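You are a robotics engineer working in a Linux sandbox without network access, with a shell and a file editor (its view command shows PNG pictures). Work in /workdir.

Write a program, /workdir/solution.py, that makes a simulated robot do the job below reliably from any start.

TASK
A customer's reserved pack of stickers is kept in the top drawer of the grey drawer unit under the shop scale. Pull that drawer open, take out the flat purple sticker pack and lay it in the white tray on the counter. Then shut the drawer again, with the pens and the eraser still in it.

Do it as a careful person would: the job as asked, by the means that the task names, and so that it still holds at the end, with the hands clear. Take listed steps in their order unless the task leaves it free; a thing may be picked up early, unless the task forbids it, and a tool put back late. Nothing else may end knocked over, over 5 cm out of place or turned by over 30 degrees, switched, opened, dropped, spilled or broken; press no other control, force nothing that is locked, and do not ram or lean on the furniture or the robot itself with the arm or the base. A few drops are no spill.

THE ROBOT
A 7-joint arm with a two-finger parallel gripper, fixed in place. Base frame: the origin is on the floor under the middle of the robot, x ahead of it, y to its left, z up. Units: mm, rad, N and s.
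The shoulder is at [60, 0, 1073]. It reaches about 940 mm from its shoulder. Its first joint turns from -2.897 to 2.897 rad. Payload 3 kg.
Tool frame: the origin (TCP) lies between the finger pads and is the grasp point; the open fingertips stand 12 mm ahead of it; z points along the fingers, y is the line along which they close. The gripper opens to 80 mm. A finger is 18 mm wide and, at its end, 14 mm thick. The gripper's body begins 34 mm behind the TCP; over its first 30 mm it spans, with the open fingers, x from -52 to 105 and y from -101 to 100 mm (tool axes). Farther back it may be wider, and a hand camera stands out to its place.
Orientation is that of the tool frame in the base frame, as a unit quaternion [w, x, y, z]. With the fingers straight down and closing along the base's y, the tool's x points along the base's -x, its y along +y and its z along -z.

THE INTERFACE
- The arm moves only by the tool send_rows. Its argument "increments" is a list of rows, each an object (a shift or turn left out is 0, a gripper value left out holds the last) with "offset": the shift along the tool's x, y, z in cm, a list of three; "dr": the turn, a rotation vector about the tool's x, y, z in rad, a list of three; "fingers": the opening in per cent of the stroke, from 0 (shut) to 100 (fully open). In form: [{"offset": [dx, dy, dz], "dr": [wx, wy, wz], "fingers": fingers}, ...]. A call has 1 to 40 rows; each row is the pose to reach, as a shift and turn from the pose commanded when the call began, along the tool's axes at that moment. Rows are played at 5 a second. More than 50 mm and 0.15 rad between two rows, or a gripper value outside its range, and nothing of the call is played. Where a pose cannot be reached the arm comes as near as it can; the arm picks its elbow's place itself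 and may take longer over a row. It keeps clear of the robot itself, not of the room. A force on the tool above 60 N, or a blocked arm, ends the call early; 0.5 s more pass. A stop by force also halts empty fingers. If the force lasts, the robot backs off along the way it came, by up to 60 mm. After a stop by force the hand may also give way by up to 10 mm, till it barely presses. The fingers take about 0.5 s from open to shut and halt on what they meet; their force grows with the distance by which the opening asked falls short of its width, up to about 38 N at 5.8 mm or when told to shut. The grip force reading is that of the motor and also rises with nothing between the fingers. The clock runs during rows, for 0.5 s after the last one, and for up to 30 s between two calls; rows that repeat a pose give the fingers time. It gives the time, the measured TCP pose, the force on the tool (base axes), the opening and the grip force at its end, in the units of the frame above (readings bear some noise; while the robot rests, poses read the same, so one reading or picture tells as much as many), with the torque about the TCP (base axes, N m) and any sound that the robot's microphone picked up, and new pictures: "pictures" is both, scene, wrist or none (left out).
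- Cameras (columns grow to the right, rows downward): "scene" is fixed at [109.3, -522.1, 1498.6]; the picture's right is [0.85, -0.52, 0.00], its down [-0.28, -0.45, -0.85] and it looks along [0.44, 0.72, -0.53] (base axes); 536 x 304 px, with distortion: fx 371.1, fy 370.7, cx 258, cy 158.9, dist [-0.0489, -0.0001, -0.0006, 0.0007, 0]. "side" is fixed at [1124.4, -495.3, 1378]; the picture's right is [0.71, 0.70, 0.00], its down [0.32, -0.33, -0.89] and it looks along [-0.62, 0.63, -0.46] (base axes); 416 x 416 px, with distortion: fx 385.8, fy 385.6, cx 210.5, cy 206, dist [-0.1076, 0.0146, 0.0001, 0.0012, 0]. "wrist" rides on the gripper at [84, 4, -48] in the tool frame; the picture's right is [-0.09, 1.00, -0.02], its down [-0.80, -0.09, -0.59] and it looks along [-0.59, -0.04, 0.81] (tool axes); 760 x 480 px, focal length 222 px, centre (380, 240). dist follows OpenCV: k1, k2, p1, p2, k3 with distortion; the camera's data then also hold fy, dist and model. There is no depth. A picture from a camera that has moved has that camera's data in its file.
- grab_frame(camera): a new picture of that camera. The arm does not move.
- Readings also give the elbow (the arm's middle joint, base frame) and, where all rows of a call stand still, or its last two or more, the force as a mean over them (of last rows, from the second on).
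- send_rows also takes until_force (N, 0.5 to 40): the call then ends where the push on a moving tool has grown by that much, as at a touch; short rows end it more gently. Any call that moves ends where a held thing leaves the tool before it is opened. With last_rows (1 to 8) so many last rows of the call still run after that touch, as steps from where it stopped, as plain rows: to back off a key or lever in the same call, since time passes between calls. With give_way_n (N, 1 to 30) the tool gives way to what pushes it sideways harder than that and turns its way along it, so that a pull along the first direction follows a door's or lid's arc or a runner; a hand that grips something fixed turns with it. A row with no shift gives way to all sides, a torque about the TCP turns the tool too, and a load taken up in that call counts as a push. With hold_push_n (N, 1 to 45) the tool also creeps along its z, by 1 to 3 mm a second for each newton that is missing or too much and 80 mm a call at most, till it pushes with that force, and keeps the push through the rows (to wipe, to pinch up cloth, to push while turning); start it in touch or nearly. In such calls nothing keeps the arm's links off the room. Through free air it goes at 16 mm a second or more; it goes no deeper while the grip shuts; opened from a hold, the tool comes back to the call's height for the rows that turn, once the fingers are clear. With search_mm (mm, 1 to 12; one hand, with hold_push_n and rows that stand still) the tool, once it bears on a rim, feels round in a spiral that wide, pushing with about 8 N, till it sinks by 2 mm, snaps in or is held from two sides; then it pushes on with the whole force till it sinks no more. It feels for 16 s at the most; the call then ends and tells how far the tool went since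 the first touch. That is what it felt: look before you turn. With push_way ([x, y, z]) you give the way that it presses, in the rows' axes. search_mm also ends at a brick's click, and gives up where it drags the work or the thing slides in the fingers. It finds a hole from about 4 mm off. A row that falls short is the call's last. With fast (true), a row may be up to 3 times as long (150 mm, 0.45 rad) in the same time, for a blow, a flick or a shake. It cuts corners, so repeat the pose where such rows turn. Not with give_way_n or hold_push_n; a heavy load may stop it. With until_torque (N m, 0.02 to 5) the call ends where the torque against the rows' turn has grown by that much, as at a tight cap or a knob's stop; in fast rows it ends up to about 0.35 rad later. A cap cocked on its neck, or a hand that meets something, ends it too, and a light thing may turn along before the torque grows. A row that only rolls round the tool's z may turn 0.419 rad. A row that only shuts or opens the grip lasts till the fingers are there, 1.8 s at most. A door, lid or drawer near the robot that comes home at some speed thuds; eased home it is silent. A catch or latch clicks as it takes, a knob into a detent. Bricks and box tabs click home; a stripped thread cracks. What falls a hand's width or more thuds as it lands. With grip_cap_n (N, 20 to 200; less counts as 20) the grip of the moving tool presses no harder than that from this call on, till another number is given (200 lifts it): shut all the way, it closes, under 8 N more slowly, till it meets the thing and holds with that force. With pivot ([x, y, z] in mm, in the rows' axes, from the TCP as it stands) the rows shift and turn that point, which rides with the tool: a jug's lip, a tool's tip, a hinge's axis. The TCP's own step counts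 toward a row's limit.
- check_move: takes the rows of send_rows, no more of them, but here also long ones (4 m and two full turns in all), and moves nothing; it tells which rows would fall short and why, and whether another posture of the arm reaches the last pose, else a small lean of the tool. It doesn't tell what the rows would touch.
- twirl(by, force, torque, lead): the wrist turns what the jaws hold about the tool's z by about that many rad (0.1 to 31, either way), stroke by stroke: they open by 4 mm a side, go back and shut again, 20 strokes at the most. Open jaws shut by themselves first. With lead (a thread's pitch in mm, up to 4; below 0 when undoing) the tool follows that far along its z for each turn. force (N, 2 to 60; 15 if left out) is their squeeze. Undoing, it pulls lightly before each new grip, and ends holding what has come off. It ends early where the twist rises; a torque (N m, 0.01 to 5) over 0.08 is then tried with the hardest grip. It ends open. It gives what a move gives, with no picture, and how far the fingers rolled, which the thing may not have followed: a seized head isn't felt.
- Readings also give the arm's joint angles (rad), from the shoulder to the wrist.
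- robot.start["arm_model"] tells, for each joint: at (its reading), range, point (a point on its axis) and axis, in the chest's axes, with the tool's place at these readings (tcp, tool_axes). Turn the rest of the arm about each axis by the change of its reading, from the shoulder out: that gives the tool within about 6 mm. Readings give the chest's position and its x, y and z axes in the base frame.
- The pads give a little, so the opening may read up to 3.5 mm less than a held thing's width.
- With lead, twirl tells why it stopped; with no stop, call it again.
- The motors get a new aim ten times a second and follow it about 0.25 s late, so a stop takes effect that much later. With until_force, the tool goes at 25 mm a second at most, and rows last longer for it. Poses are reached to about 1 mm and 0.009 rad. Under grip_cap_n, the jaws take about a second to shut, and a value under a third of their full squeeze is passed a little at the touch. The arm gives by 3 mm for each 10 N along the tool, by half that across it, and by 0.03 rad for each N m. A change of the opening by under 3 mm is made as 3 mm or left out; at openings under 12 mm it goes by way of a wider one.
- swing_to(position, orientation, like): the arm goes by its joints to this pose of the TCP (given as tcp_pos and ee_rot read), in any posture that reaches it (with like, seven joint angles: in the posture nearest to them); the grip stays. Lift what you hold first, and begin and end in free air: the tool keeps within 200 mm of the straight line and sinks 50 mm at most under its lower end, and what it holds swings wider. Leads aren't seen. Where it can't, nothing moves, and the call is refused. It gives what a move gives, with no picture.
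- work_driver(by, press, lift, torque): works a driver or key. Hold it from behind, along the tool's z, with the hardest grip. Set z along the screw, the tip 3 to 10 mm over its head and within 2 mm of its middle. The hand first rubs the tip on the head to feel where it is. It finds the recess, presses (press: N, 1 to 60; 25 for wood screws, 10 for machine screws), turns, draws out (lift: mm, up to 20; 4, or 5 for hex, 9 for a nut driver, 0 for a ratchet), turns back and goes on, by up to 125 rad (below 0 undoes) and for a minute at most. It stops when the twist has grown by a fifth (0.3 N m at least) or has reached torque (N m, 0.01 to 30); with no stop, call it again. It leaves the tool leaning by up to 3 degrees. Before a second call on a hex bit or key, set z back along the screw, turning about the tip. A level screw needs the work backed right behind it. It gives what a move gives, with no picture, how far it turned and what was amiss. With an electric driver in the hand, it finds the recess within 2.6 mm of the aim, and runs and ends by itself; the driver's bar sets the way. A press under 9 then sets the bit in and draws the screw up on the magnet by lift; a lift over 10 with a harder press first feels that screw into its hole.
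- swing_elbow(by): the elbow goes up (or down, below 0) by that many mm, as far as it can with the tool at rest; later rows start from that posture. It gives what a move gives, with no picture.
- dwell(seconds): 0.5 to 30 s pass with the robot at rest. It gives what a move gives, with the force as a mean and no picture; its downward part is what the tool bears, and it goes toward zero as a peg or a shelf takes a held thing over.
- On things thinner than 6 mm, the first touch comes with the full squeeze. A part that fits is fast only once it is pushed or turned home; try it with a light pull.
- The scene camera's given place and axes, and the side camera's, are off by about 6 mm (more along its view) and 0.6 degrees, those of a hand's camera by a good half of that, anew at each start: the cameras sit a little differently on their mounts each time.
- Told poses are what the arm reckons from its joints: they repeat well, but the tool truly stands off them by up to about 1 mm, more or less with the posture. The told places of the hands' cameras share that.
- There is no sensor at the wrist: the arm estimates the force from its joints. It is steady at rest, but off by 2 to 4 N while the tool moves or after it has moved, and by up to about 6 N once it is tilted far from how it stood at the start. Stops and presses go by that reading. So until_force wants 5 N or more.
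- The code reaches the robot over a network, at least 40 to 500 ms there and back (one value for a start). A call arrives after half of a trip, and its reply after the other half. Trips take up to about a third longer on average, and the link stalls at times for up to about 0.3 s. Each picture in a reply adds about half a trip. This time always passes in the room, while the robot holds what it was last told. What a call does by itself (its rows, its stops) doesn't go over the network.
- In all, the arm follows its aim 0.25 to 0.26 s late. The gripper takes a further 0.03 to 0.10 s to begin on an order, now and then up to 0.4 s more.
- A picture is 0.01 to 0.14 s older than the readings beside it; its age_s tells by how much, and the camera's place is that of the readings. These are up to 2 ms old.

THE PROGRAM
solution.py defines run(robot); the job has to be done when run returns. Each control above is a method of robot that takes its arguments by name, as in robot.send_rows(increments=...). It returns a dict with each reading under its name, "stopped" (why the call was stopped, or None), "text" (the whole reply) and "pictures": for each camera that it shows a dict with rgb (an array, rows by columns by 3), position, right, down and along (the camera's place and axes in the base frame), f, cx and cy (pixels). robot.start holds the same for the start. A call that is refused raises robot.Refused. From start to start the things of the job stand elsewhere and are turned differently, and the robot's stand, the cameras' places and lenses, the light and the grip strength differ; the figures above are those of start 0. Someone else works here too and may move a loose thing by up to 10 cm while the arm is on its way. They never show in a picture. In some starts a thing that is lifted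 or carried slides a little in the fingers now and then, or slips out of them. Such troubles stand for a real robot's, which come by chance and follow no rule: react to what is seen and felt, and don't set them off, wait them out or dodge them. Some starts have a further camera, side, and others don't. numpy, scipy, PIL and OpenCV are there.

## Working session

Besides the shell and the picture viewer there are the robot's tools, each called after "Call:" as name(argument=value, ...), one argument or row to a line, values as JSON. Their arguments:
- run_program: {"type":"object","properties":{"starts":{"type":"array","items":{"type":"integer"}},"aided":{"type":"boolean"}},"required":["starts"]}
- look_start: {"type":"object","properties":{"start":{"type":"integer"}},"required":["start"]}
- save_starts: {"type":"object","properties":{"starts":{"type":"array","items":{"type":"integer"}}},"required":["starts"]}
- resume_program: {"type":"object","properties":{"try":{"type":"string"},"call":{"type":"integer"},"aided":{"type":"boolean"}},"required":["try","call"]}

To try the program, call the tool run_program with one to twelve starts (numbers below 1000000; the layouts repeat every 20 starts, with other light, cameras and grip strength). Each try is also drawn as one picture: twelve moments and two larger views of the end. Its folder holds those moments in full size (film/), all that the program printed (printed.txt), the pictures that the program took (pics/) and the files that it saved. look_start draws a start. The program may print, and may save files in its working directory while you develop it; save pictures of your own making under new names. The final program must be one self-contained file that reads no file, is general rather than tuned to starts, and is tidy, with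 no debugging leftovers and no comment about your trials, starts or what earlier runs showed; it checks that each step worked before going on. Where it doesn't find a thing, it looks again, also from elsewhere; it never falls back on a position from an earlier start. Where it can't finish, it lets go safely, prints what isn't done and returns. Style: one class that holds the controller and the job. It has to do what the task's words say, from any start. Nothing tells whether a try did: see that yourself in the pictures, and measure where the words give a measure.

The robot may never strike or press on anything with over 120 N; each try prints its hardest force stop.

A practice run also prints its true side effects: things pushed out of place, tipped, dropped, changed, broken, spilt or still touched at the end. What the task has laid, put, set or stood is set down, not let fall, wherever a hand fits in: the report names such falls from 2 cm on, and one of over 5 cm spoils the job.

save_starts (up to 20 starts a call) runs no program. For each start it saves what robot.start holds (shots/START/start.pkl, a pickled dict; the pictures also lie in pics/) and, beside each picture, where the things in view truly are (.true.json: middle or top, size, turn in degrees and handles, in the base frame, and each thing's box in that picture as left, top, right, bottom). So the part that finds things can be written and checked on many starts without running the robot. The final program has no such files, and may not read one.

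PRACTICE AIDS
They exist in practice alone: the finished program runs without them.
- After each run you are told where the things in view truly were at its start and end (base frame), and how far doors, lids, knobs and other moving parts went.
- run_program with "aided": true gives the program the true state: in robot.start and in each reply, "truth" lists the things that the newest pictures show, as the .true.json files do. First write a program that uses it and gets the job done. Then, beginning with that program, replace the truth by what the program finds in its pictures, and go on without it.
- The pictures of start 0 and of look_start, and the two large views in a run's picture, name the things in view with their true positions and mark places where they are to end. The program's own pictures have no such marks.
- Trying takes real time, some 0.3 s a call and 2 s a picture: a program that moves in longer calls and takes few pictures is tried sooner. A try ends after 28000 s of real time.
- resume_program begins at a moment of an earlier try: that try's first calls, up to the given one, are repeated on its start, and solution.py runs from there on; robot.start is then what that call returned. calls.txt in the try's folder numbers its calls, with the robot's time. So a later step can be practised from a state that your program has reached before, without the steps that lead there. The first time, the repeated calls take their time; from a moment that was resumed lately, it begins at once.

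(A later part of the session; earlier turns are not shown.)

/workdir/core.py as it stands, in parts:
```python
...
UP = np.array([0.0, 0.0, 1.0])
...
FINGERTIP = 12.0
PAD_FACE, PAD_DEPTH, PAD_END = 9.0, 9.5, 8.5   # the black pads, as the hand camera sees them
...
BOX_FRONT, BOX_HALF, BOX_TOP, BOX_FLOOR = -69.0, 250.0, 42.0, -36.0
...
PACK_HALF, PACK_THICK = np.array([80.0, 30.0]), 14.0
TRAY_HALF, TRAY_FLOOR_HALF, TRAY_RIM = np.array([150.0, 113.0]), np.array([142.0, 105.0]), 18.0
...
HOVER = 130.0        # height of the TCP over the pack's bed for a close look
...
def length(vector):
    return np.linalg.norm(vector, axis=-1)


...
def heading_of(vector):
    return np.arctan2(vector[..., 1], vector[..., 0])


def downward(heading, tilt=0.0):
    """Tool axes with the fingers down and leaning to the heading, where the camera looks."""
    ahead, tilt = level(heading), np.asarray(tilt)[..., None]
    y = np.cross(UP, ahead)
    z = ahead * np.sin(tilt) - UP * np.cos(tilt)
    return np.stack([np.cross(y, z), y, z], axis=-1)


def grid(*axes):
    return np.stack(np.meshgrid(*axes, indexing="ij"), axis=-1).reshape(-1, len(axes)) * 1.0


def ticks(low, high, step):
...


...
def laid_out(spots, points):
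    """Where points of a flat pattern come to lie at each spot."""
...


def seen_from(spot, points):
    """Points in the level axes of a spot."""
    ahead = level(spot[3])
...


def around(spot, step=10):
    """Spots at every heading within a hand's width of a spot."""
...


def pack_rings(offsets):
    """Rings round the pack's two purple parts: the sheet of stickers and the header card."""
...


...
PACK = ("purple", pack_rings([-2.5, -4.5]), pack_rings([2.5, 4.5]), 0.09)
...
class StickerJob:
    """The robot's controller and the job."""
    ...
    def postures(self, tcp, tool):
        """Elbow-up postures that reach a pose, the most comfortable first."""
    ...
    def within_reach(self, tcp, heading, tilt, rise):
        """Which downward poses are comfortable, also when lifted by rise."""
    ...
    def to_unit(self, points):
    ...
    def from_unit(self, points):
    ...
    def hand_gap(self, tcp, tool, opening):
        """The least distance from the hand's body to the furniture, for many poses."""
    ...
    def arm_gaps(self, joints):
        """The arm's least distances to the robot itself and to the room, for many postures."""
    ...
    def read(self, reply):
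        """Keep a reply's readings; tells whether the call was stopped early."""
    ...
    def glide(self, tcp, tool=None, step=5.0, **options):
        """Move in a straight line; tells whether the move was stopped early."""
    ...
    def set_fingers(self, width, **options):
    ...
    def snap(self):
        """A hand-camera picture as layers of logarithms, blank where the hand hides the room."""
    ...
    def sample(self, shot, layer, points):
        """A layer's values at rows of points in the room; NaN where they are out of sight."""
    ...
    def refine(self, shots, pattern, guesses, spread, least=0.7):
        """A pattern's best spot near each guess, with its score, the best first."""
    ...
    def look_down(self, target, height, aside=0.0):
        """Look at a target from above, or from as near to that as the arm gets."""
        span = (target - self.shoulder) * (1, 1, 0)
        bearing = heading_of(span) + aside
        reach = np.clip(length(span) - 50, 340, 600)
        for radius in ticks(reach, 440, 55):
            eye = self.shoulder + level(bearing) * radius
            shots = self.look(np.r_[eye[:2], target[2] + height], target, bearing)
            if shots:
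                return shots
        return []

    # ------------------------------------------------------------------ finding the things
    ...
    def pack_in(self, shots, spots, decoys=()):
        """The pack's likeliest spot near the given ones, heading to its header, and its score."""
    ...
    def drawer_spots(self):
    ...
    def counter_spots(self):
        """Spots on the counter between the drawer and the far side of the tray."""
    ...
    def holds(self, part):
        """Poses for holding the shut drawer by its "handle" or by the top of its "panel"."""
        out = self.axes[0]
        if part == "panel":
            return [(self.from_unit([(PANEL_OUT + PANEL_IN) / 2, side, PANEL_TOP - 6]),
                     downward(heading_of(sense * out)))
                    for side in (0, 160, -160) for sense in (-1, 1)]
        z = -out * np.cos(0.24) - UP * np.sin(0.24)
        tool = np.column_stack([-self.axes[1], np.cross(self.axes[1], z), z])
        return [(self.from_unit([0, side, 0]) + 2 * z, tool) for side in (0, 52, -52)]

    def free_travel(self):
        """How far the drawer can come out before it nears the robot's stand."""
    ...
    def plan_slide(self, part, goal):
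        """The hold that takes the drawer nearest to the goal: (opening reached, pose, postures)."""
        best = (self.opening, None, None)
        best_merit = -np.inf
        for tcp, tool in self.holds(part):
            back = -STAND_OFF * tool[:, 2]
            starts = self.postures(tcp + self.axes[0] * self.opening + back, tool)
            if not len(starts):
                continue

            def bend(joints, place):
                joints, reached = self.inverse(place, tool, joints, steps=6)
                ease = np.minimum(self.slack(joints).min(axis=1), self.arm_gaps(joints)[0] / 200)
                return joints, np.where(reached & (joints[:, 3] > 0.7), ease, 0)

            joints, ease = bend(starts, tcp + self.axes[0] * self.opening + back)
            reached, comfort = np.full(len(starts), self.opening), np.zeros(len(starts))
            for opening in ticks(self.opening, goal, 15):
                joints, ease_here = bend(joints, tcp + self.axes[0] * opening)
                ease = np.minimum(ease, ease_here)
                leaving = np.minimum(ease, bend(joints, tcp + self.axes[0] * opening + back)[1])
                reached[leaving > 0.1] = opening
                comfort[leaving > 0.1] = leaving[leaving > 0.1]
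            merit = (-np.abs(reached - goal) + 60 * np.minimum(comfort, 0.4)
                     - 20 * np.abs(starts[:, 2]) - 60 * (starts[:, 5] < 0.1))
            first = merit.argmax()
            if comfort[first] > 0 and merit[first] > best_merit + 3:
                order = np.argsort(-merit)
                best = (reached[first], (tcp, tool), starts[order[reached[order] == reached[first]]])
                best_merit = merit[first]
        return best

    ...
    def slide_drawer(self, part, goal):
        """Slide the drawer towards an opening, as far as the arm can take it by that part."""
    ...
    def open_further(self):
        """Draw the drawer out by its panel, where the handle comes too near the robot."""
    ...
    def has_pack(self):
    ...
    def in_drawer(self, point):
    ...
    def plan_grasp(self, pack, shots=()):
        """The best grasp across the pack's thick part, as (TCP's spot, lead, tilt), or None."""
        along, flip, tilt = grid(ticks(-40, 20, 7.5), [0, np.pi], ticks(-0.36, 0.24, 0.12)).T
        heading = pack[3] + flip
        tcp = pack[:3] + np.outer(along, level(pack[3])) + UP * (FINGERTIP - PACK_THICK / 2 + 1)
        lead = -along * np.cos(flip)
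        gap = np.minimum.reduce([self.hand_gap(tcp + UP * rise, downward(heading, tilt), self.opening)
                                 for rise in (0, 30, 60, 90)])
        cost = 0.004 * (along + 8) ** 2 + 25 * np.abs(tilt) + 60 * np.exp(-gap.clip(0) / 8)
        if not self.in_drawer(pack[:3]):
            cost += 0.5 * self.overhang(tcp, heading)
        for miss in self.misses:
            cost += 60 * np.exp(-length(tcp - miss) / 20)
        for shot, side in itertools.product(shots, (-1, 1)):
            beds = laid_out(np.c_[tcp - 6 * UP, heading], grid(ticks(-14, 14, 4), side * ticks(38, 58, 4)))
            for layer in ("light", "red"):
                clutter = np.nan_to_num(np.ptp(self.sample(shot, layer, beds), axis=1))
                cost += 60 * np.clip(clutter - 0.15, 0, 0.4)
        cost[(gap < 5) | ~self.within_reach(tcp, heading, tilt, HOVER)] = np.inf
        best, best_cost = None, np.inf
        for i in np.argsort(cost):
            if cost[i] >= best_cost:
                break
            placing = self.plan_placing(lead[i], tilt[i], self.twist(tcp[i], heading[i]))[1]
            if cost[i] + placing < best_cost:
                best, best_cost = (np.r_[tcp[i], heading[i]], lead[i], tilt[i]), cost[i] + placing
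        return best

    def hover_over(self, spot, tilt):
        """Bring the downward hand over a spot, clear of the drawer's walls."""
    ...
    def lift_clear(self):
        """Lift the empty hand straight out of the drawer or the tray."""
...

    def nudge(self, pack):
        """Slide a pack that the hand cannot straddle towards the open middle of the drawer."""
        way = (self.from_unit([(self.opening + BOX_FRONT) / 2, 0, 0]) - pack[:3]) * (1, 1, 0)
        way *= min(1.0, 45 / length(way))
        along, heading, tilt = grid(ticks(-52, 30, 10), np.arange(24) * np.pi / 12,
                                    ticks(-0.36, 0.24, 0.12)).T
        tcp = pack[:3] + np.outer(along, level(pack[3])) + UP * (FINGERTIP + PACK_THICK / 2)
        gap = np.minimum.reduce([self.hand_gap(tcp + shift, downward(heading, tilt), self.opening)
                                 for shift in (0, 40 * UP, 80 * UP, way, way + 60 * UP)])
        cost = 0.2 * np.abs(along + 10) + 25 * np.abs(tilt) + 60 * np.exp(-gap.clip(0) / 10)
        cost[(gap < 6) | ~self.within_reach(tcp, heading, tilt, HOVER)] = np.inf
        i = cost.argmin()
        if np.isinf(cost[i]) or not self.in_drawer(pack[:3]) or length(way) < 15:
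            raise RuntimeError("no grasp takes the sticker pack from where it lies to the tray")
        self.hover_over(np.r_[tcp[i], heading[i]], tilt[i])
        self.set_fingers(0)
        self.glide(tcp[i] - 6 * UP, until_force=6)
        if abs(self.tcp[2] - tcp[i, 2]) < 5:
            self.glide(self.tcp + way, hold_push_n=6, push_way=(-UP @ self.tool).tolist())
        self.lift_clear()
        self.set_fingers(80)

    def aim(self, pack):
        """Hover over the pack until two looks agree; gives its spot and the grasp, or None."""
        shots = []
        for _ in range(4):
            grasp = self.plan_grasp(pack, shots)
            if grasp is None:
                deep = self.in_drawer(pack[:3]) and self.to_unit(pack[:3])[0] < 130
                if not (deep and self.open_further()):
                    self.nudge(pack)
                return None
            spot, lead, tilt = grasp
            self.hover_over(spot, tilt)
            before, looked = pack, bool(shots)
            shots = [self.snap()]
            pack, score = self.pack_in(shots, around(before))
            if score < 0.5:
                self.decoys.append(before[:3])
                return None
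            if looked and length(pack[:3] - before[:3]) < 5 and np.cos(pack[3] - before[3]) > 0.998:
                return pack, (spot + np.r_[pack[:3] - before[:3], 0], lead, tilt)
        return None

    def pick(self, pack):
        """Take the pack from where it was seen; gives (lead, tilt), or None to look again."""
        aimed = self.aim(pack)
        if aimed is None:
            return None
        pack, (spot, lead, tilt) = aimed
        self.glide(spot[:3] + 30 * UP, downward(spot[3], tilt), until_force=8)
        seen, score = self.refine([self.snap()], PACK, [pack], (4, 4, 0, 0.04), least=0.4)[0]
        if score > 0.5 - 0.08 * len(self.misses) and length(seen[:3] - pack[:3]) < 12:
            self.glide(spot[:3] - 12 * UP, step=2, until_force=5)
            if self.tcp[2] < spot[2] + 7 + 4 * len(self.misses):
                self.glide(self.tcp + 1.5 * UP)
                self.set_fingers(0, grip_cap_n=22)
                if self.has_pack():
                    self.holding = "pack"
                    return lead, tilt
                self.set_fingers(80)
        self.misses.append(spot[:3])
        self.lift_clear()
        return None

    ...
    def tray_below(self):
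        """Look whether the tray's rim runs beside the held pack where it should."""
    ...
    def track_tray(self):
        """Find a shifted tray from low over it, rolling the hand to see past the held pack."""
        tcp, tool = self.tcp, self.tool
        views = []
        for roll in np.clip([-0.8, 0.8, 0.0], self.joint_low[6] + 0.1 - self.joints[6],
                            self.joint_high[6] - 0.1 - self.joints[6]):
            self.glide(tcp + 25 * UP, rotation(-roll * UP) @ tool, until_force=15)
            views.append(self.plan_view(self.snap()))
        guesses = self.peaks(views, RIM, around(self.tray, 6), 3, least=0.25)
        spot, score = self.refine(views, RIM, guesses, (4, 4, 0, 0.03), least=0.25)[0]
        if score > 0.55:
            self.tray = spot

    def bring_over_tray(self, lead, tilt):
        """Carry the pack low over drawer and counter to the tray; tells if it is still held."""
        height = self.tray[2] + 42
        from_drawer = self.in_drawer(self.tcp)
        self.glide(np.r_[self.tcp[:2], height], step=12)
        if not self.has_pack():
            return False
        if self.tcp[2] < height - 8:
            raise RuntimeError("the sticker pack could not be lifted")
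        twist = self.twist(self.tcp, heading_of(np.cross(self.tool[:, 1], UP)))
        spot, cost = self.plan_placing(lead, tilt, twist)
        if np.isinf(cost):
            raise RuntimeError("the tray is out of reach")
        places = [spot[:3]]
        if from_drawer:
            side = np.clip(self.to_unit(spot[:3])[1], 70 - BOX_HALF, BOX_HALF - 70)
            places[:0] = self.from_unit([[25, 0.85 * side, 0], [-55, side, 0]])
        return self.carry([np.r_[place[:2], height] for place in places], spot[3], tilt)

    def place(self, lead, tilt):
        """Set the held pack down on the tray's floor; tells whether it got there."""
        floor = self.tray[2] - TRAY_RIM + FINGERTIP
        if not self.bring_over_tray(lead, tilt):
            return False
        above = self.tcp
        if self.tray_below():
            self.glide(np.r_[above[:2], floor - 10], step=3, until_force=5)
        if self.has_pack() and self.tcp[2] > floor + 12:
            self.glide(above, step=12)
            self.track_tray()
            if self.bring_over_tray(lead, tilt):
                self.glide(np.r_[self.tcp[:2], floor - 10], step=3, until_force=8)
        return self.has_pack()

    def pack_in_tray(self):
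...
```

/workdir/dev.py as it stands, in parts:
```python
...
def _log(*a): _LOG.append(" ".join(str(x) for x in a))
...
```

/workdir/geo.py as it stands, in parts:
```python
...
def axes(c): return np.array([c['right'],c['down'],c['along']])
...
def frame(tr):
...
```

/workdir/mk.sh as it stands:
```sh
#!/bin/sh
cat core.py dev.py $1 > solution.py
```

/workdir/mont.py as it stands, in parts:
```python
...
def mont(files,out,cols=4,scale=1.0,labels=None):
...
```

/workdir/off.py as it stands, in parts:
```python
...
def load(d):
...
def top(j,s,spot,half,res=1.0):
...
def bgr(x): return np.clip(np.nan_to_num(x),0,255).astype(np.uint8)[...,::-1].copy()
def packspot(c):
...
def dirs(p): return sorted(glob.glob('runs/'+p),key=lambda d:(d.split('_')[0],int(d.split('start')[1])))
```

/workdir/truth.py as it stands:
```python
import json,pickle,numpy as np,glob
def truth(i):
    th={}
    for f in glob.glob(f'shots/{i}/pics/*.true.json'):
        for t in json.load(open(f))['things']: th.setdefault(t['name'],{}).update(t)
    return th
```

```bash
cd /workdir && python - <<'E'
s=open('core.py').read()
def rep(a,b):
    global s
    assert s.count(a)==1,(s.count(a),a)
    s=s.replace(a,b)
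rep('''                     downward(heading_of(sense * out)))
''','''                     downward(heading_of(sense * self.axes[1])))
''')
rep('''        best_merit = -np.inf
        for tcp, tool in self.holds(part):
''','''        best_merit = -np.inf
        need = 0.1 if goal > self.opening else 0.05    # pull only as far as is easy to undo
        for tcp, tool in self.holds(part):
''')
rep('''                reached[leaving > 0.1] = opening
                comfort[leaving > 0.1] = leaving[leaving > 0.1]
''','''                reached[leaving > need] = opening
                comfort[leaving > need] = leaving[leaving > need]
''')
a=s.index('    def nudge(self, pack):');b=s.index('    def aim(self, pack):')
s=s[:a]+'''    def touch_down(self, tcp):
        """Sink gently past a place until something is met; gives how far above it that was."""
        for force in (5, 7):
            self.glide(tcp - 12 * UP, step=2.5, until_force=force)
            if self.tcp[2] < tcp[2] + 7:
                break
        return self.tcp[2] - tcp[2]

    def plan_nudge(self, pack):
        """How shut fingers slide the pack to the drawer's middle: (TCP's spot, tilt, stroke)."""
        stroke = (self.from_unit([(self.opening + BOX_FRONT) / 2, 0, 0]) - pack[:3]) * (1, 1, 0)
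        stroke *= min(1.0, 45 / length(stroke))
        trials = grid(ticks(-52, 30, 14), [-16, 0, 16], np.arange(24) * np.pi / 12,
                      ticks(-0.6, 0.2, 0.2))
        along, across, heading, tilt = trials.T
        tips = laid_out(pack[None], trials[:, :2])[0] + UP * (PACK_THICK / 2 + 8 * np.abs(tilt))
        tool = downward(heading, tilt)
        tcp = tips - FINGERTIP * tool[..., 2]
        gap = np.minimum.reduce([self.hand_gap(tcp + shift, tool, self.opening)
                                 for shift in (0, 40 * UP, 80 * UP, stroke, stroke + 60 * UP)])
        cost = (0.2 * np.abs(along + 10) + 0.4 * np.abs(across) + 25 * np.abs(tilt)
                + 60 * np.exp(-gap.clip(0) / 10))
        cost[(gap < 6) | ~self.within_reach(tcp, heading, tilt, HOVER)] = np.inf
        i = cost.argmin()
        if np.isinf(cost[i]) or not self.in_drawer(pack[:3]) or length(stroke) < 15:
            raise RuntimeError("no grasp takes the sticker pack from where it lies to the tray")
        return np.r_[tcp[i], heading[i]], tilt[i], stroke

    def nudge(self, pack):
        """Slide a pack that the hand cannot straddle away from the walls."""
        spot, tilt, stroke = self.plan_nudge(pack)
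        self.hover_over(spot, tilt)
        self.set_fingers(0)
        self.glide(spot[:3] + 20 * UP, until_force=8)
        if abs(self.touch_down(spot[:3])) < 7:
            self.glide(self.tcp + stroke, hold_push_n=7, push_way=(-UP @ self.tool).tolist())
        self.lift_clear()
        self.set_fingers(80)

'''+s[b:]
rep('''        for _ in range(4):
            grasp = self.plan_grasp(pack, shots)
''','''        for tolerance in (0, 5, 10, 15, 15):
            grasp = self.plan_grasp(pack, shots)
''')
rep('''            before, looked = pack, bool(shots)
            shots = [self.snap()]
''','''            before, shots = pack, [self.snap()]
''')
rep('''            if looked and length(pack[:3] - before[:3]) < 5 and np.cos(pack[3] - before[3]) > 0.998:
                return pack, (spot + np.r_[pack[:3] - before[:3], 0], lead, tilt)
''','''            shift = pack[:3] - before[:3]
            if length(shift) < tolerance and np.cos(pack[3] - before[3]) > 0.997:
                return pack, (spot + np.r_[shift, 0], lead, tilt)
''')
rep('''            self.glide(spot[:3] - 12 * UP, step=2, until_force=5)
            if self.tcp[2] < spot[2] + 7 + 4 * len(self.misses):
''','''            if self.touch_down(spot[:3]) < 7 + 4 * len(self.misses):
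''')
rep('''        for shot, side in itertools.product(shots, (-1, 1)):
''','''        if shots:
            cost += 10 * length(downward(heading, tilt)[..., 0] - self.tool[:, 0])
        for shot, side in itertools.product(shots, (-1, 1)):
''')
rep('''            places[:0] = self.from_unit([[25, 0.85 * side, 0], [-55, side, 0]])
''','''            places[:0] = self.from_unit([[45, 0.5 * side, 0], [-22, 0.7 * side, 0], [-55, side, 0]])
''')
rep('''        floor = self.tray[2] - TRAY_RIM + FINGERTIP
        if not self.bring_over_tray(lead, tilt):
            return False
        above = self.tcp
        if self.tray_below():
            self.glide(np.r_[above[:2], floor - 10], step=3, until_force=5)
        if self.has_pack() and self.tcp[2] > floor + 12:
            self.glide(above, step=12)
            self.track_tray()
            if self.bring_over_tray(lead, tilt):
                self.glide(np.r_[self.tcp[:2], floor - 10], step=3, until_force=8)
        return self.has_pack()
''','''        floor = self.tray[2] - TRAY_RIM + FINGERTIP + 3
        if not self.bring_over_tray(lead, tilt):
            return False
        above = self.tcp
        if not self.tray_below() or self.touch_down(np.r_[above[:2], floor]) > 10:
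            self.glide(above, step=12)
            if self.has_pack():
                self.track_tray()
            if self.bring_over_tray(lead, tilt):
                self.touch_down(np.r_[self.tcp[:2], floor])
        return self.has_pack()
''')
open('core.py','w').write(s)
E
cat > mc2.py <<'E'
import pickle,sys,time,numpy as np
from core import *
from truth import truth
from geo import frame
from multiprocessing import Pool
np.set_printoptions(precision=2,suppress=True,linewidth=200)
class Fake:
    class Refused(Exception):pass
    def __init__(s,start): s.start=start
def work(i):
    j=StickerJob(Fake(pickle.load(open(f'shots/{i}/start.pkl','rb'))));rg=np.random.default_rng(i)
    T=truth(i);h,h0,a,s=frame(T);j.home=h0;j.axes=np.array([a,s,UP]);j.opening=j.free_travel()
    W=T['weighing tray'];j.tray=np.r_[W['top'][:2],h0[2]+122,np.radians(W['yaw'])]
    bad=[];ns=[];t=time.time()
    for n in range(16):
        while True:
            p=np.r_[j.from_unit([rg.uniform(20,j.opening-100),rg.uniform(-220,220),-29]),rg.uniform(0,2*np.pi)]
            c=j.to_unit(laid_out(p[None],grid([-1,1],[-1,1])*PACK_HALF)[0])
            if c[:,0].max()<j.opening-70 and np.abs(c[:,1]).max()<250:break
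        p0=p.copy();k=0
        try:
            while j.plan_grasp(p) is None:
                spot,tilt,st=j.plan_nudge(p);p[:3]+=st;k+=1
                post=j.postures(spot[:3]+HOVER*UP,downward(spot[3],tilt))
                if not len(post) or np.minimum(*j.arm_gaps(post)).max()<8: raise RuntimeError('hover')
            ns.append(k)
        except RuntimeError as e: bad.append((j.to_unit(p[:3])[:2].round().astype(int).tolist(),round(np.degrees(p[3]-heading_of(a))%360),k,str(e)[:3]))
    return '%d open %.0f nudges %s bad %s %.0fs'%(i,j.opening,np.bincount(ns),bad,time.time()-t)
if __name__=='__main__':
    print('\n'.join(Pool(2).map(work,range(20))))
E
OMP_NUM_THREADS=1 timeout 550 python mc2.py
```

```text
multiprocessing.pool.RemoteTraceback: 
"""
Traceback (most recent call last):
  File "/workdir/mc2.py", line 23, in work
    spot,tilt,st=j.plan_nudge(p);p[:3]+=st;k+=1
                 ~~~~~~~~~~~~^^^
  File "/workdir/core.py", line 931, in plan_nudge
    tips = laid_out(pack[None], trials[:, :2])[0] + UP * (PACK_THICK / 2 + 8 * np.abs(tilt))
                                                    ~~~^~~~~~~~~~~~~~~~~~~~~~~~~~~~~~~~~~~~~
ValueError: operands could not be broadcast together with shapes (3,) (2520,) 
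"""

The above exception was the direct cause of the following exception:

Traceback (most recent call last):
  File "/workdir/mc2.py", line 30, in <module>
    print('\n'.join(Pool(2).map(work,range(20))))
                    ~~~~~~~~~~~^^^^^^^^^^^^^^^^
ValueError: operands could not be broadcast together with shapes (3,) (2520,) 
```

```bash
cd /workdir && python - <<'E'
s=open('core.py').read()
s=s.replace('''        tips = laid_out(pack[None], trials[:, :2])[0] + UP * (PACK_THICK / 2 + 8 * np.abs(tilt))
        tool = downward(heading, tilt)
        tcp = tips - FINGERTIP * tool[..., 2]
''','''        tool = downward(heading, tilt)
        tcp = laid_out(pack[None], trials[:, :2])[0] - FINGERTIP * tool[..., 2]
        tcp[:, 2] += PACK_THICK / 2 + PAD_FACE * np.abs(np.sin(tilt))
''')
open('core.py','w').write(s)
E
OMP_NUM_THREADS=1 timeout 570 python mc2.py
```

```text
0 open 445 nudges [12  2  2] bad [] 5s
1 open 445 nudges [11  2  3] bad [] 6s
2 open 445 nudges [14  1  1] bad [] 3s
3 open 445 nudges [10  5  1] bad [] 6s
4 open 445 nudges [10  4  1] bad [([34, 183], 335, 0, 'no ')] 7s
5 open 445 nudges [10  5  1] bad [] 5s
6 open 445 nudges [9 4 3] bad [] 8s
7 open 445 nudges [11  4  1] bad [] 5s
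8 open 394 nudges [12  3] bad [([25, -140], 272, 0, 'no ')] 4s
9 open 303 nudges [10  2  3] bad [([30, -165], 104, 0, 'no ')] 7s
10 open 363 nudges [11  3  2] bad [] 6s
11 open 445 nudges [11  3  1] bad [([29, -155], 114, 0, 'no ')] 5s
12 open 445 nudges [11  4  1] bad [] 5s
13 open 432 nudges [15  1] bad [] 1s
14 open 445 nudges [10  3  2] bad [([22, -155], 132, 0, 'no ')] 6s
15 open 390 nudges [10  3  3] bad [] 7s
16 open 445 nudges [12  3  1] bad [] 4s
17 open 445 nudges [11  4  1] bad [] 5s
18 open 445 nudges [15  1] bad [] 1s
19 open 445 nudges [9 5 2] bad [] 7s
```

```bash
cd /workdir && cat > t11.py <<'E'
from off import *
ims=[];lab=[]
for d in sys.argv[1:]:
    j,S=load('runs/'+d)
    for c0 in S[:4]: shot(j,c0)
    ks=[k for k,c in enumerate(S) if 'find_pack' in c['tag']][:1]+[k for k,c in enumerate(S) if c['tag'].endswith('aim')][:2]+[k for k,c in enumerate(S) if 'pack_in_tray' in c['tag']][:1]
    for k in ks:
        c=S[k];s=shot(j,c);P=packspot(c);P,sc=j.refine([s],PACK,[P],(3,3,0,0.03))[0]
        a,b=np.arange(-110,110.1,0.8),np.arange(-60,60.1,0.8)
        Q=laid_out(P[None],grid(a,b))[0].reshape(len(a),len(b),3)
        p=j.sample(s,'purple',Q);p-=np.nanmedian(p[:10])
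        ims+=[bgr(top(j,s,P,(110,60),0.8)),cv2.cvtColor(np.clip(np.nan_to_num(p)*700+60,0,255).astype(np.uint8),8)];lab+=[d[-7:],'%.2f'%sc]
mont(ims,'v/p.png',8,1,lab)
E
python t11.py 011_start31 011_start32 011_start25
```

```text
(no output)
```

View /workdir/v/p.png

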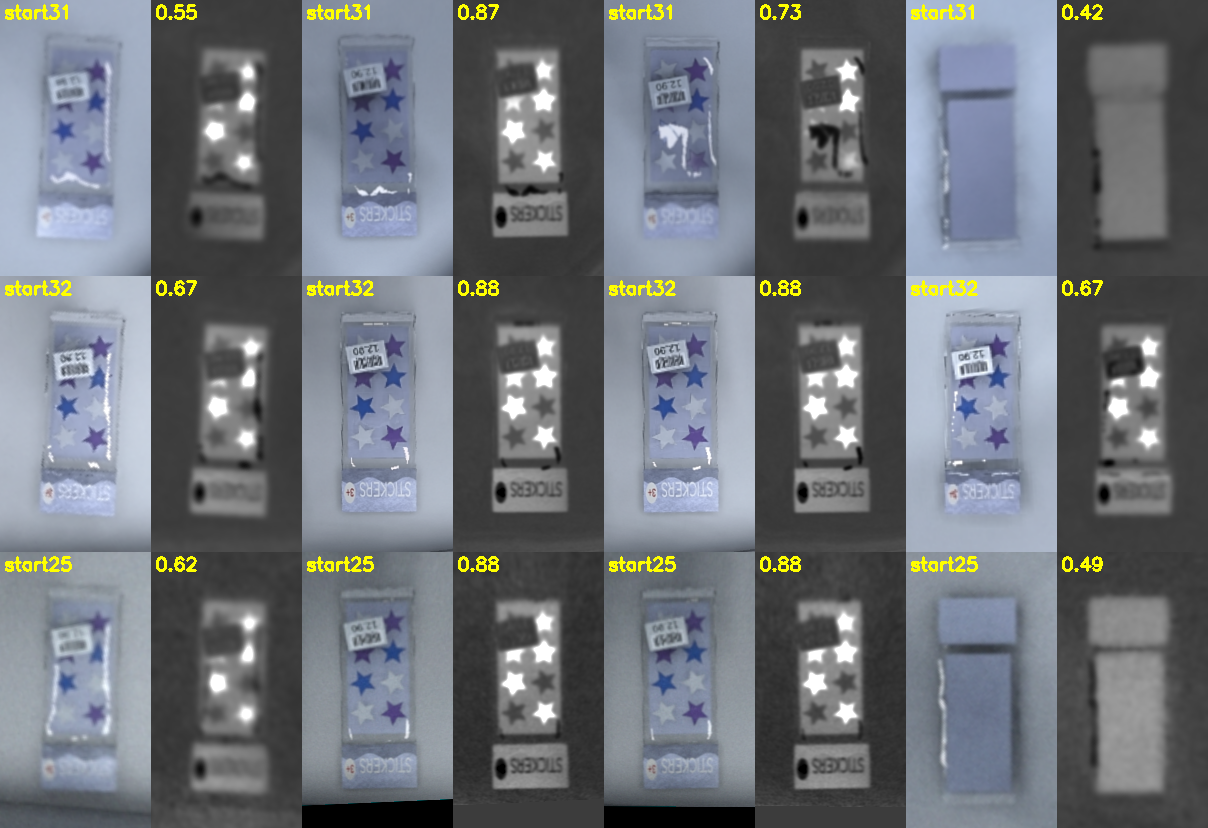

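```bash
cd /workdir && cat > t12.py <<'E'
from off import *
from multiprocessing import Pool
V=[("purple", pack_rings([-2.5, -4.5]), pack_rings([2.5, 4.5]), 0.09),("purple", pack_rings([-2.5, -4.5]), pack_rings([2.5, 4.5]), 0.05),("purple", pack_rings([-2.5, -6]), pack_rings([2.5, 6]), 0.055)]
def one(d):
    j,S=load(d);out=[]
    for c0 in S[:4]: shot(j,c0)
    for k,c in enumerate(S[:45 if '26' not in d and '008_start16' not in d and '010_start25' not in d else 20]):
        if 'sticker pack' not in c['truth'] or c['width']<75: continue
        tag=c['tag']
        P=packspot(c)
        if 'find_pack' in tag or 'pack_in_tray' in tag:
            s=shot(j,c);sp=j.drawer_spots() if j.in_drawer(P[:3]) else j.counter_spots();kind='far'
        elif tag.endswith('aim'): s=shot(j,c);kind='hover';P[2]=j.home[2]+(-29 if j.in_drawer(P[:3]) else 113);sp=around(P+np.r_[7,-4,0,0.05])
        else: continue
        vis=np.isfinite(j.sample(s,'light',laid_out(P[None],PACK[1]))).mean()
        for n,v in enumerate(V):
            core.PACK=v
            spot,score=j.pack_in([s],sp)
            e=seen_from(P,spot[:3]);y=np.degrees((spot[3]-P[3]+np.pi/2)%(np.pi)-np.pi/2)
            sp2=j.counter_spots();far=sp2[length(sp2[:,:2]-P[:2])>200]
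            fs=j.pack_in([s],far)[1] if kind=='far' else 0
            out.append((d[5:],k,kind,vis,score,e,y,fs,n))
    return out
if __name__=='__main__':
    R=sum(Pool(2).map(one,dirs(sys.argv[1])),[])
    for n in range(len(V)):
      for kind in ('far','hover'):
        r=[x for x in R if x[2]==kind and x[3]>0.9 and x[8]==n]
        print(n,kind,len(r),'score',np.quantile([x[4] for x in r],[0,.05,.25,.5]),'err',np.quantile([np.abs(x[5]) for x in r],[.5,.9],axis=0).ravel(),'false',np.quantile([x[7] for x in R if x[8]==n and x[2]==kind],[.5,.9,.98,1]))
        print('   bad',[(x[0],x[1],round(float(x[4]),2)) for x in r if length(x[5])>15 or abs(x[6])>8])
E
OMP_NUM_THREADS=1 timeout 575 python t12.py '0[01][019]*'
```

```text
0 far 98 score [0.45 0.56 0.68 0.74] err [1.48 1.64 4.27 4.17] false [0.13 0.3  0.34 0.35]
   bad []
0 hover 121 score [0.66 0.73 0.8  0.88] err [2.02 0.67 3.6  1.9 ] false [0. 0. 0. 0.]
   bad []
1 far 98 score [0.69 0.74 0.83 0.89] err [1.7  1.85 4.42 4.29] false [0.22 0.4  0.5  0.51]
   bad [('009_start19', 25, 0.87)]
1 hover 121 score [0.8  0.83 0.91 0.93] err [2.09 1.27 3.66 2.51] false [0. 0. 0. 0.]
   bad []
2 far 98 score [0.65 0.72 0.81 0.86] err [1.42 1.7  4.21 4.3 ] false [0.2  0.38 0.41 0.47]
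   bad [('009_start13', 12, 0.77), ('009_start19', 25, 0.85), ('011_start31', 14, 0.71)]
2 hover 121 score [0.77 0.81 0.88 0.91] err [1.98 1.05 3.51 2.31] false [0. 0. 0. 0.]
   bad []
```

```bash
cd /workdir && python - <<'E'
s=open('core.py').read()
def rep(a,b):
    global s
    assert s.count(a)==1,(s.count(a),a)
    s=s.replace(a,b)
rep("pack_rings([2.5, 4.5]), 0.09)","pack_rings([2.5, 4.5]), 0.06)")
rep('''            if score < 0.5:
                self.decoys''','''            if score < 0.55:
                self.decoys''')
rep("if score > 0.5 - 0.08 * len(self.misses)","if score > 0.55 - 0.08 * len(self.misses)")
rep('''                if score > 0.55:
                    return self.tray_margin''','''                if score > 0.5:
                    return self.tray_margin''')
open('core.py','w').write(s)
E
cat > hook3.py <<'E'
def HOOK(j):
    def od():
        j.slide_drawer("handle", 240.0)
        _log("HOOK further", j.open_further(), round(j.opening))
    j.open_drawer = od
    sd = j.shut_drawer
    def s():
        _log("HOOK panel", j.slide_drawer("panel", 200.0), round(j.opening))
        sd()
    j.shut_drawer = s
E
./mk.sh hook3.py
```

```text
(no output)
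```

Call:
run_program(
  starts=[30,33,34,35,49],
  aided=true,
)

```text
start 30: the program ran to its end; ended at 174 s after 84 calls; force stops 0; side effects: none; picture: runs/012_start30/film.png
truly, at the start (base frame, mm): top supply unit drawer middle [688.0, 482.0, 779.0], slid to 39.8 (shut 0.0, open 475.0); weighing tray top [281.0, 776.0, 903.0], turned -57.0 degrees
truly, at the end (base frame, mm): top supply unit drawer middle [715.0, 512.0, 779.0], slid to 0.0 (shut 0.0, open 475.0); sticker pack middle [263.0, 750.0, 911.0], turned -145.0 degrees; weighing tray top [281.0, 776.0, 903.0], turned -57.0 degrees; shop scale middle [849.0, 526.0, 1110.0], turned 13.0 degrees
truly, parts that move: top supply unit drawer slides from 0 (shut) to 475 (open) mm: 39.8 at the start, 0 to 361.3 on the way, 0 at the end; second supply unit drawer slides from 0 (shut) to 475 (open) mm: 0 at the start, 0 to 0 on the way, 0 at the end; third supply unit drawer slides from 0 (shut) to 475 (open) mm: 0 at the start, 0 to 0 on the way, 0 at the end

start 33: the program ran to its end; ended at 201 s after 84 calls; force stops 0; side effects: none; picture: runs/012_start33/film.png
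truly, at the start (base frame, mm): top supply unit drawer middle [465.0, 776.0, 786.0], slid to 88.2 (shut 0.0, open 475.0); sticker pack middle [439.0, 797.0, 774.0], turned 104.0 degrees; weighing tray top [104.0, 788.0, 910.0], turned 23.0 degrees
truly, at the end (base frame, mm): top supply unit drawer middle [470.0, 864.0, 786.0], slid to 0.0 (shut 0.0, open 475.0); sticker pack middle [118.0, 770.0, 918.0], turned 113.0 degrees; weighing tray top [104.0, 788.0, 910.0], turned 23.0 degrees; shop scale tare button middle [592.0, 786.0, 971.0], slid to -0.0 (shut 0.0, open 2.0); shop scale middle [560.0, 938.0, 1117.0], turned -11.0 degrees
truly, parts that move: top supply unit drawer slides from 0 (shut) to 475 (open) mm: 88.2 at the start, 0 to 432.2 on the way, 0 at the end; shop scale tare button slides from 0 (shut) to 2 (open) mm: -0 at the start, -0 to -0 on the way, -0 at the end; second supply unit drawer slides from 0 (shut) to 475 (open) mm: 0 at the start, 0 to 0 on the way, 0 at the end; third supply unit drawer slides from 0 (shut) to 475 (open) mm: 0 at the start, 0 to 0 on the way, 0 at the end

start 34: the program ran to its end; ended at 194 s after 86 calls; force stops 0; side effects: none; picture: runs/012_start34/film.png
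truly, at the start (base frame, mm): top supply unit drawer middle [968.0, 94.0, 772.0], slid to 91.7 (shut 0.0, open 475.0); sticker pack middle [882.0, 57.0, 761.0], turned -11.0 degrees; weighing tray top [615.0, 508.0, 896.0], turned -153.0 degrees
truly, at the end (base frame, mm): top supply unit drawer middle [1040.0, 151.0, 772.0], slid to 0.0 (shut 0.0, open 475.0); sticker pack middle [616.0, 518.0, 904.0], turned 118.0 degrees; weighing tray top [615.0, 508.0, 896.0], turned -153.0 degrees; shop scale tare button middle [1087.0, 24.0, 958.0], slid to -0.0 (shut 0.0, open 2.0)
truly, parts that move: top supply unit drawer slides from 0 (shut) to 475 (open) mm: 91.7 at the start, 0 to 448.8 on the way, 0 at the end; shop scale tare button slides from 0 (shut) to 2 (open) mm: -0 at the start, -0 to -0 on the way, -0 at the end; second supply unit drawer slides from 0 (shut) to 475 (open) mm: 0 at the start, 0 to 0 on the way, 0 at the end; supply cupboard door turns from 0 (shut) to 108 (open) degrees: 0 at the start, 0 to 0 on the way, 0 at the end; third supply unit drawer slides from 0 (shut) to 475 (open) mm: 0 at the start, 0 to 0 on the way, 0 at the end

start 35: the program ran to its end; ended at 199 s after 89 calls; force stops 0; side effects: none; picture: runs/012_start35/film.png
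truly, at the start (base frame, mm): top supply unit drawer middle [377.0, 860.0, 785.0], slid to 0.0 (shut 0.0, open 475.0); weighing tray top [-48.0, 697.0, 909.0], turned 3.0 degrees; weighing tray middle [-48.0, 697.0, 915.0], turned 3.0 degrees
truly, at the end (base frame, mm): top supply unit drawer middle [377.0, 860.0, 785.0], slid to 0.1 (shut 0.0, open 475.0); sticker pack middle [-55.0, 702.0, 917.0], turned -87.0 degrees; weighing tray top [-48.0, 697.0, 909.0], turned 3.0 degrees; shop scale tare button middle [468.0, 798.0, 970.0], slid to -0.0 (shut 0.0, open 2.0); shop scale middle [450.0, 953.0, 1116.0], turned -16.0 degrees
truly, parts that move: top supply unit drawer slides from 0 (shut) to 475 (open) mm: 0 at the start, 0 to 390.2 on the way, 0.1 at the end; shop scale tare button slides from 0 (shut) to 2 (open) mm: -0 at the start, -0 to -0 on the way, -0 at the end; second supply unit drawer slides from 0 (shut) to 475 (open) mm: 0 at the start, 0 to 0 on the way, 0 at the end; third supply unit drawer slides from 0 (shut) to 475 (open) mm: 0 at the start, 0 to 0 on the way, 0 at the end

start 49: the program ran to its end; ended at 273 s after 118 calls; force stops 0; side effects: none; picture: runs/012_start49/film.png
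truly, at the start (base frame, mm): top supply unit drawer middle [766.0, 272.0, 782.0], slid to 0.0 (shut 0.0, open 475.0); weighing tray top [369.0, 575.0, 906.0], turned 157.0 degrees; weighing tray middle [369.0, 575.0, 912.0], turned 157.0 degrees; shop scale tare button middle [736.0, 208.0, 967.0], slid to -0.0 (shut 0.0, open 2.0)
truly, at the end (base frame, mm): top supply unit drawer middle [766.0, 272.0, 782.0], slid to 0.0 (shut 0.0, open 475.0); sticker pack middle [370.0, 564.0, 914.0], turned -113.0 degrees; weighing tray top [369.0, 576.0, 906.0], turned 157.0 degrees; shop scale tare button middle [736.0, 208.0, 967.0], slid to -0.0 (shut 0.0, open 2.0); shop scale middle [880.0, 266.0, 1113.0], turned -91.0 degrees
truly, parts that move: top supply unit drawer slides from 0 (shut) to 475 (open) mm: 0 at the start, 0 to 302.3 on the way, 0 at the end; shop scale tare button slides from 0 (shut) to 2 (open) mm: -0 at the start, -0 to -0 on the way, -0 at the end
```

```bash
cd /workdir && python ev.py '012*' | cut -c1-500; ./mk.sh
```

```text
012_start30 g.67 g.90 OPEN_FURTHER HOOK further True 364 F p.90@138,-120,-29 A p.95 p.95 low0.91[0.7 0. ] w58.8 [-10.00,0.00] t1.00 V p.92@-113,-492,113 HOOK panel True 200 <click> home 
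012_start33 g.70 g.83 OPEN_FURTHER HOOK further True 430 F p.87@168,-30,-29 A p.93 p.93 low0.88[-0.4 -1.5] w58.7 [-10.00,0.00] t1.00 V p.80@-129,-346,112 HOOK panel True 200 <click> home 
012_start34 g.74 g.97 OPEN_FURTHER HOOK further True 445 F p.90@290,-22,-29 A p.86 p.84 low0.86[0.5 1.5] w58.7 [20.00,0.00] t1.00 V p.84@-142,-549,112 HOOK panel True 200 <click> home 
012_start35 REFUSED REFUSED REFUSED REFUSED g.69 g.95 OPEN_FURTHER HOOK further True 388 F p.86@202,-56,-29 A p.94 p.94 low0.93[-0.7 1. ] w58.8 [-10.00,0.00] t1.00 V p.86@-114,-440,112 HOOK panel True 201 <click> home 
012_start49 g.60 g.81 OPEN_FURTHER HOOK further True 302 F p.91@136,-130,-29 A NUDGE None F p.90@129,-86,-29 A p.94 p.93 low0.93[-0. -0.8] w58.8 [-20.00,-0.36] SLIP[124.7 -68.5 63.7] F p.90@134,-86,-29 A NUDGE None F p.90@124,-42,-29 A p.93 p.93 low0.88[-2.3 -0.2] w58.8 [-20.00,0.00] t1.00 V p.81@-145,-481,111 HOOK panel True 200 <click> home 
```

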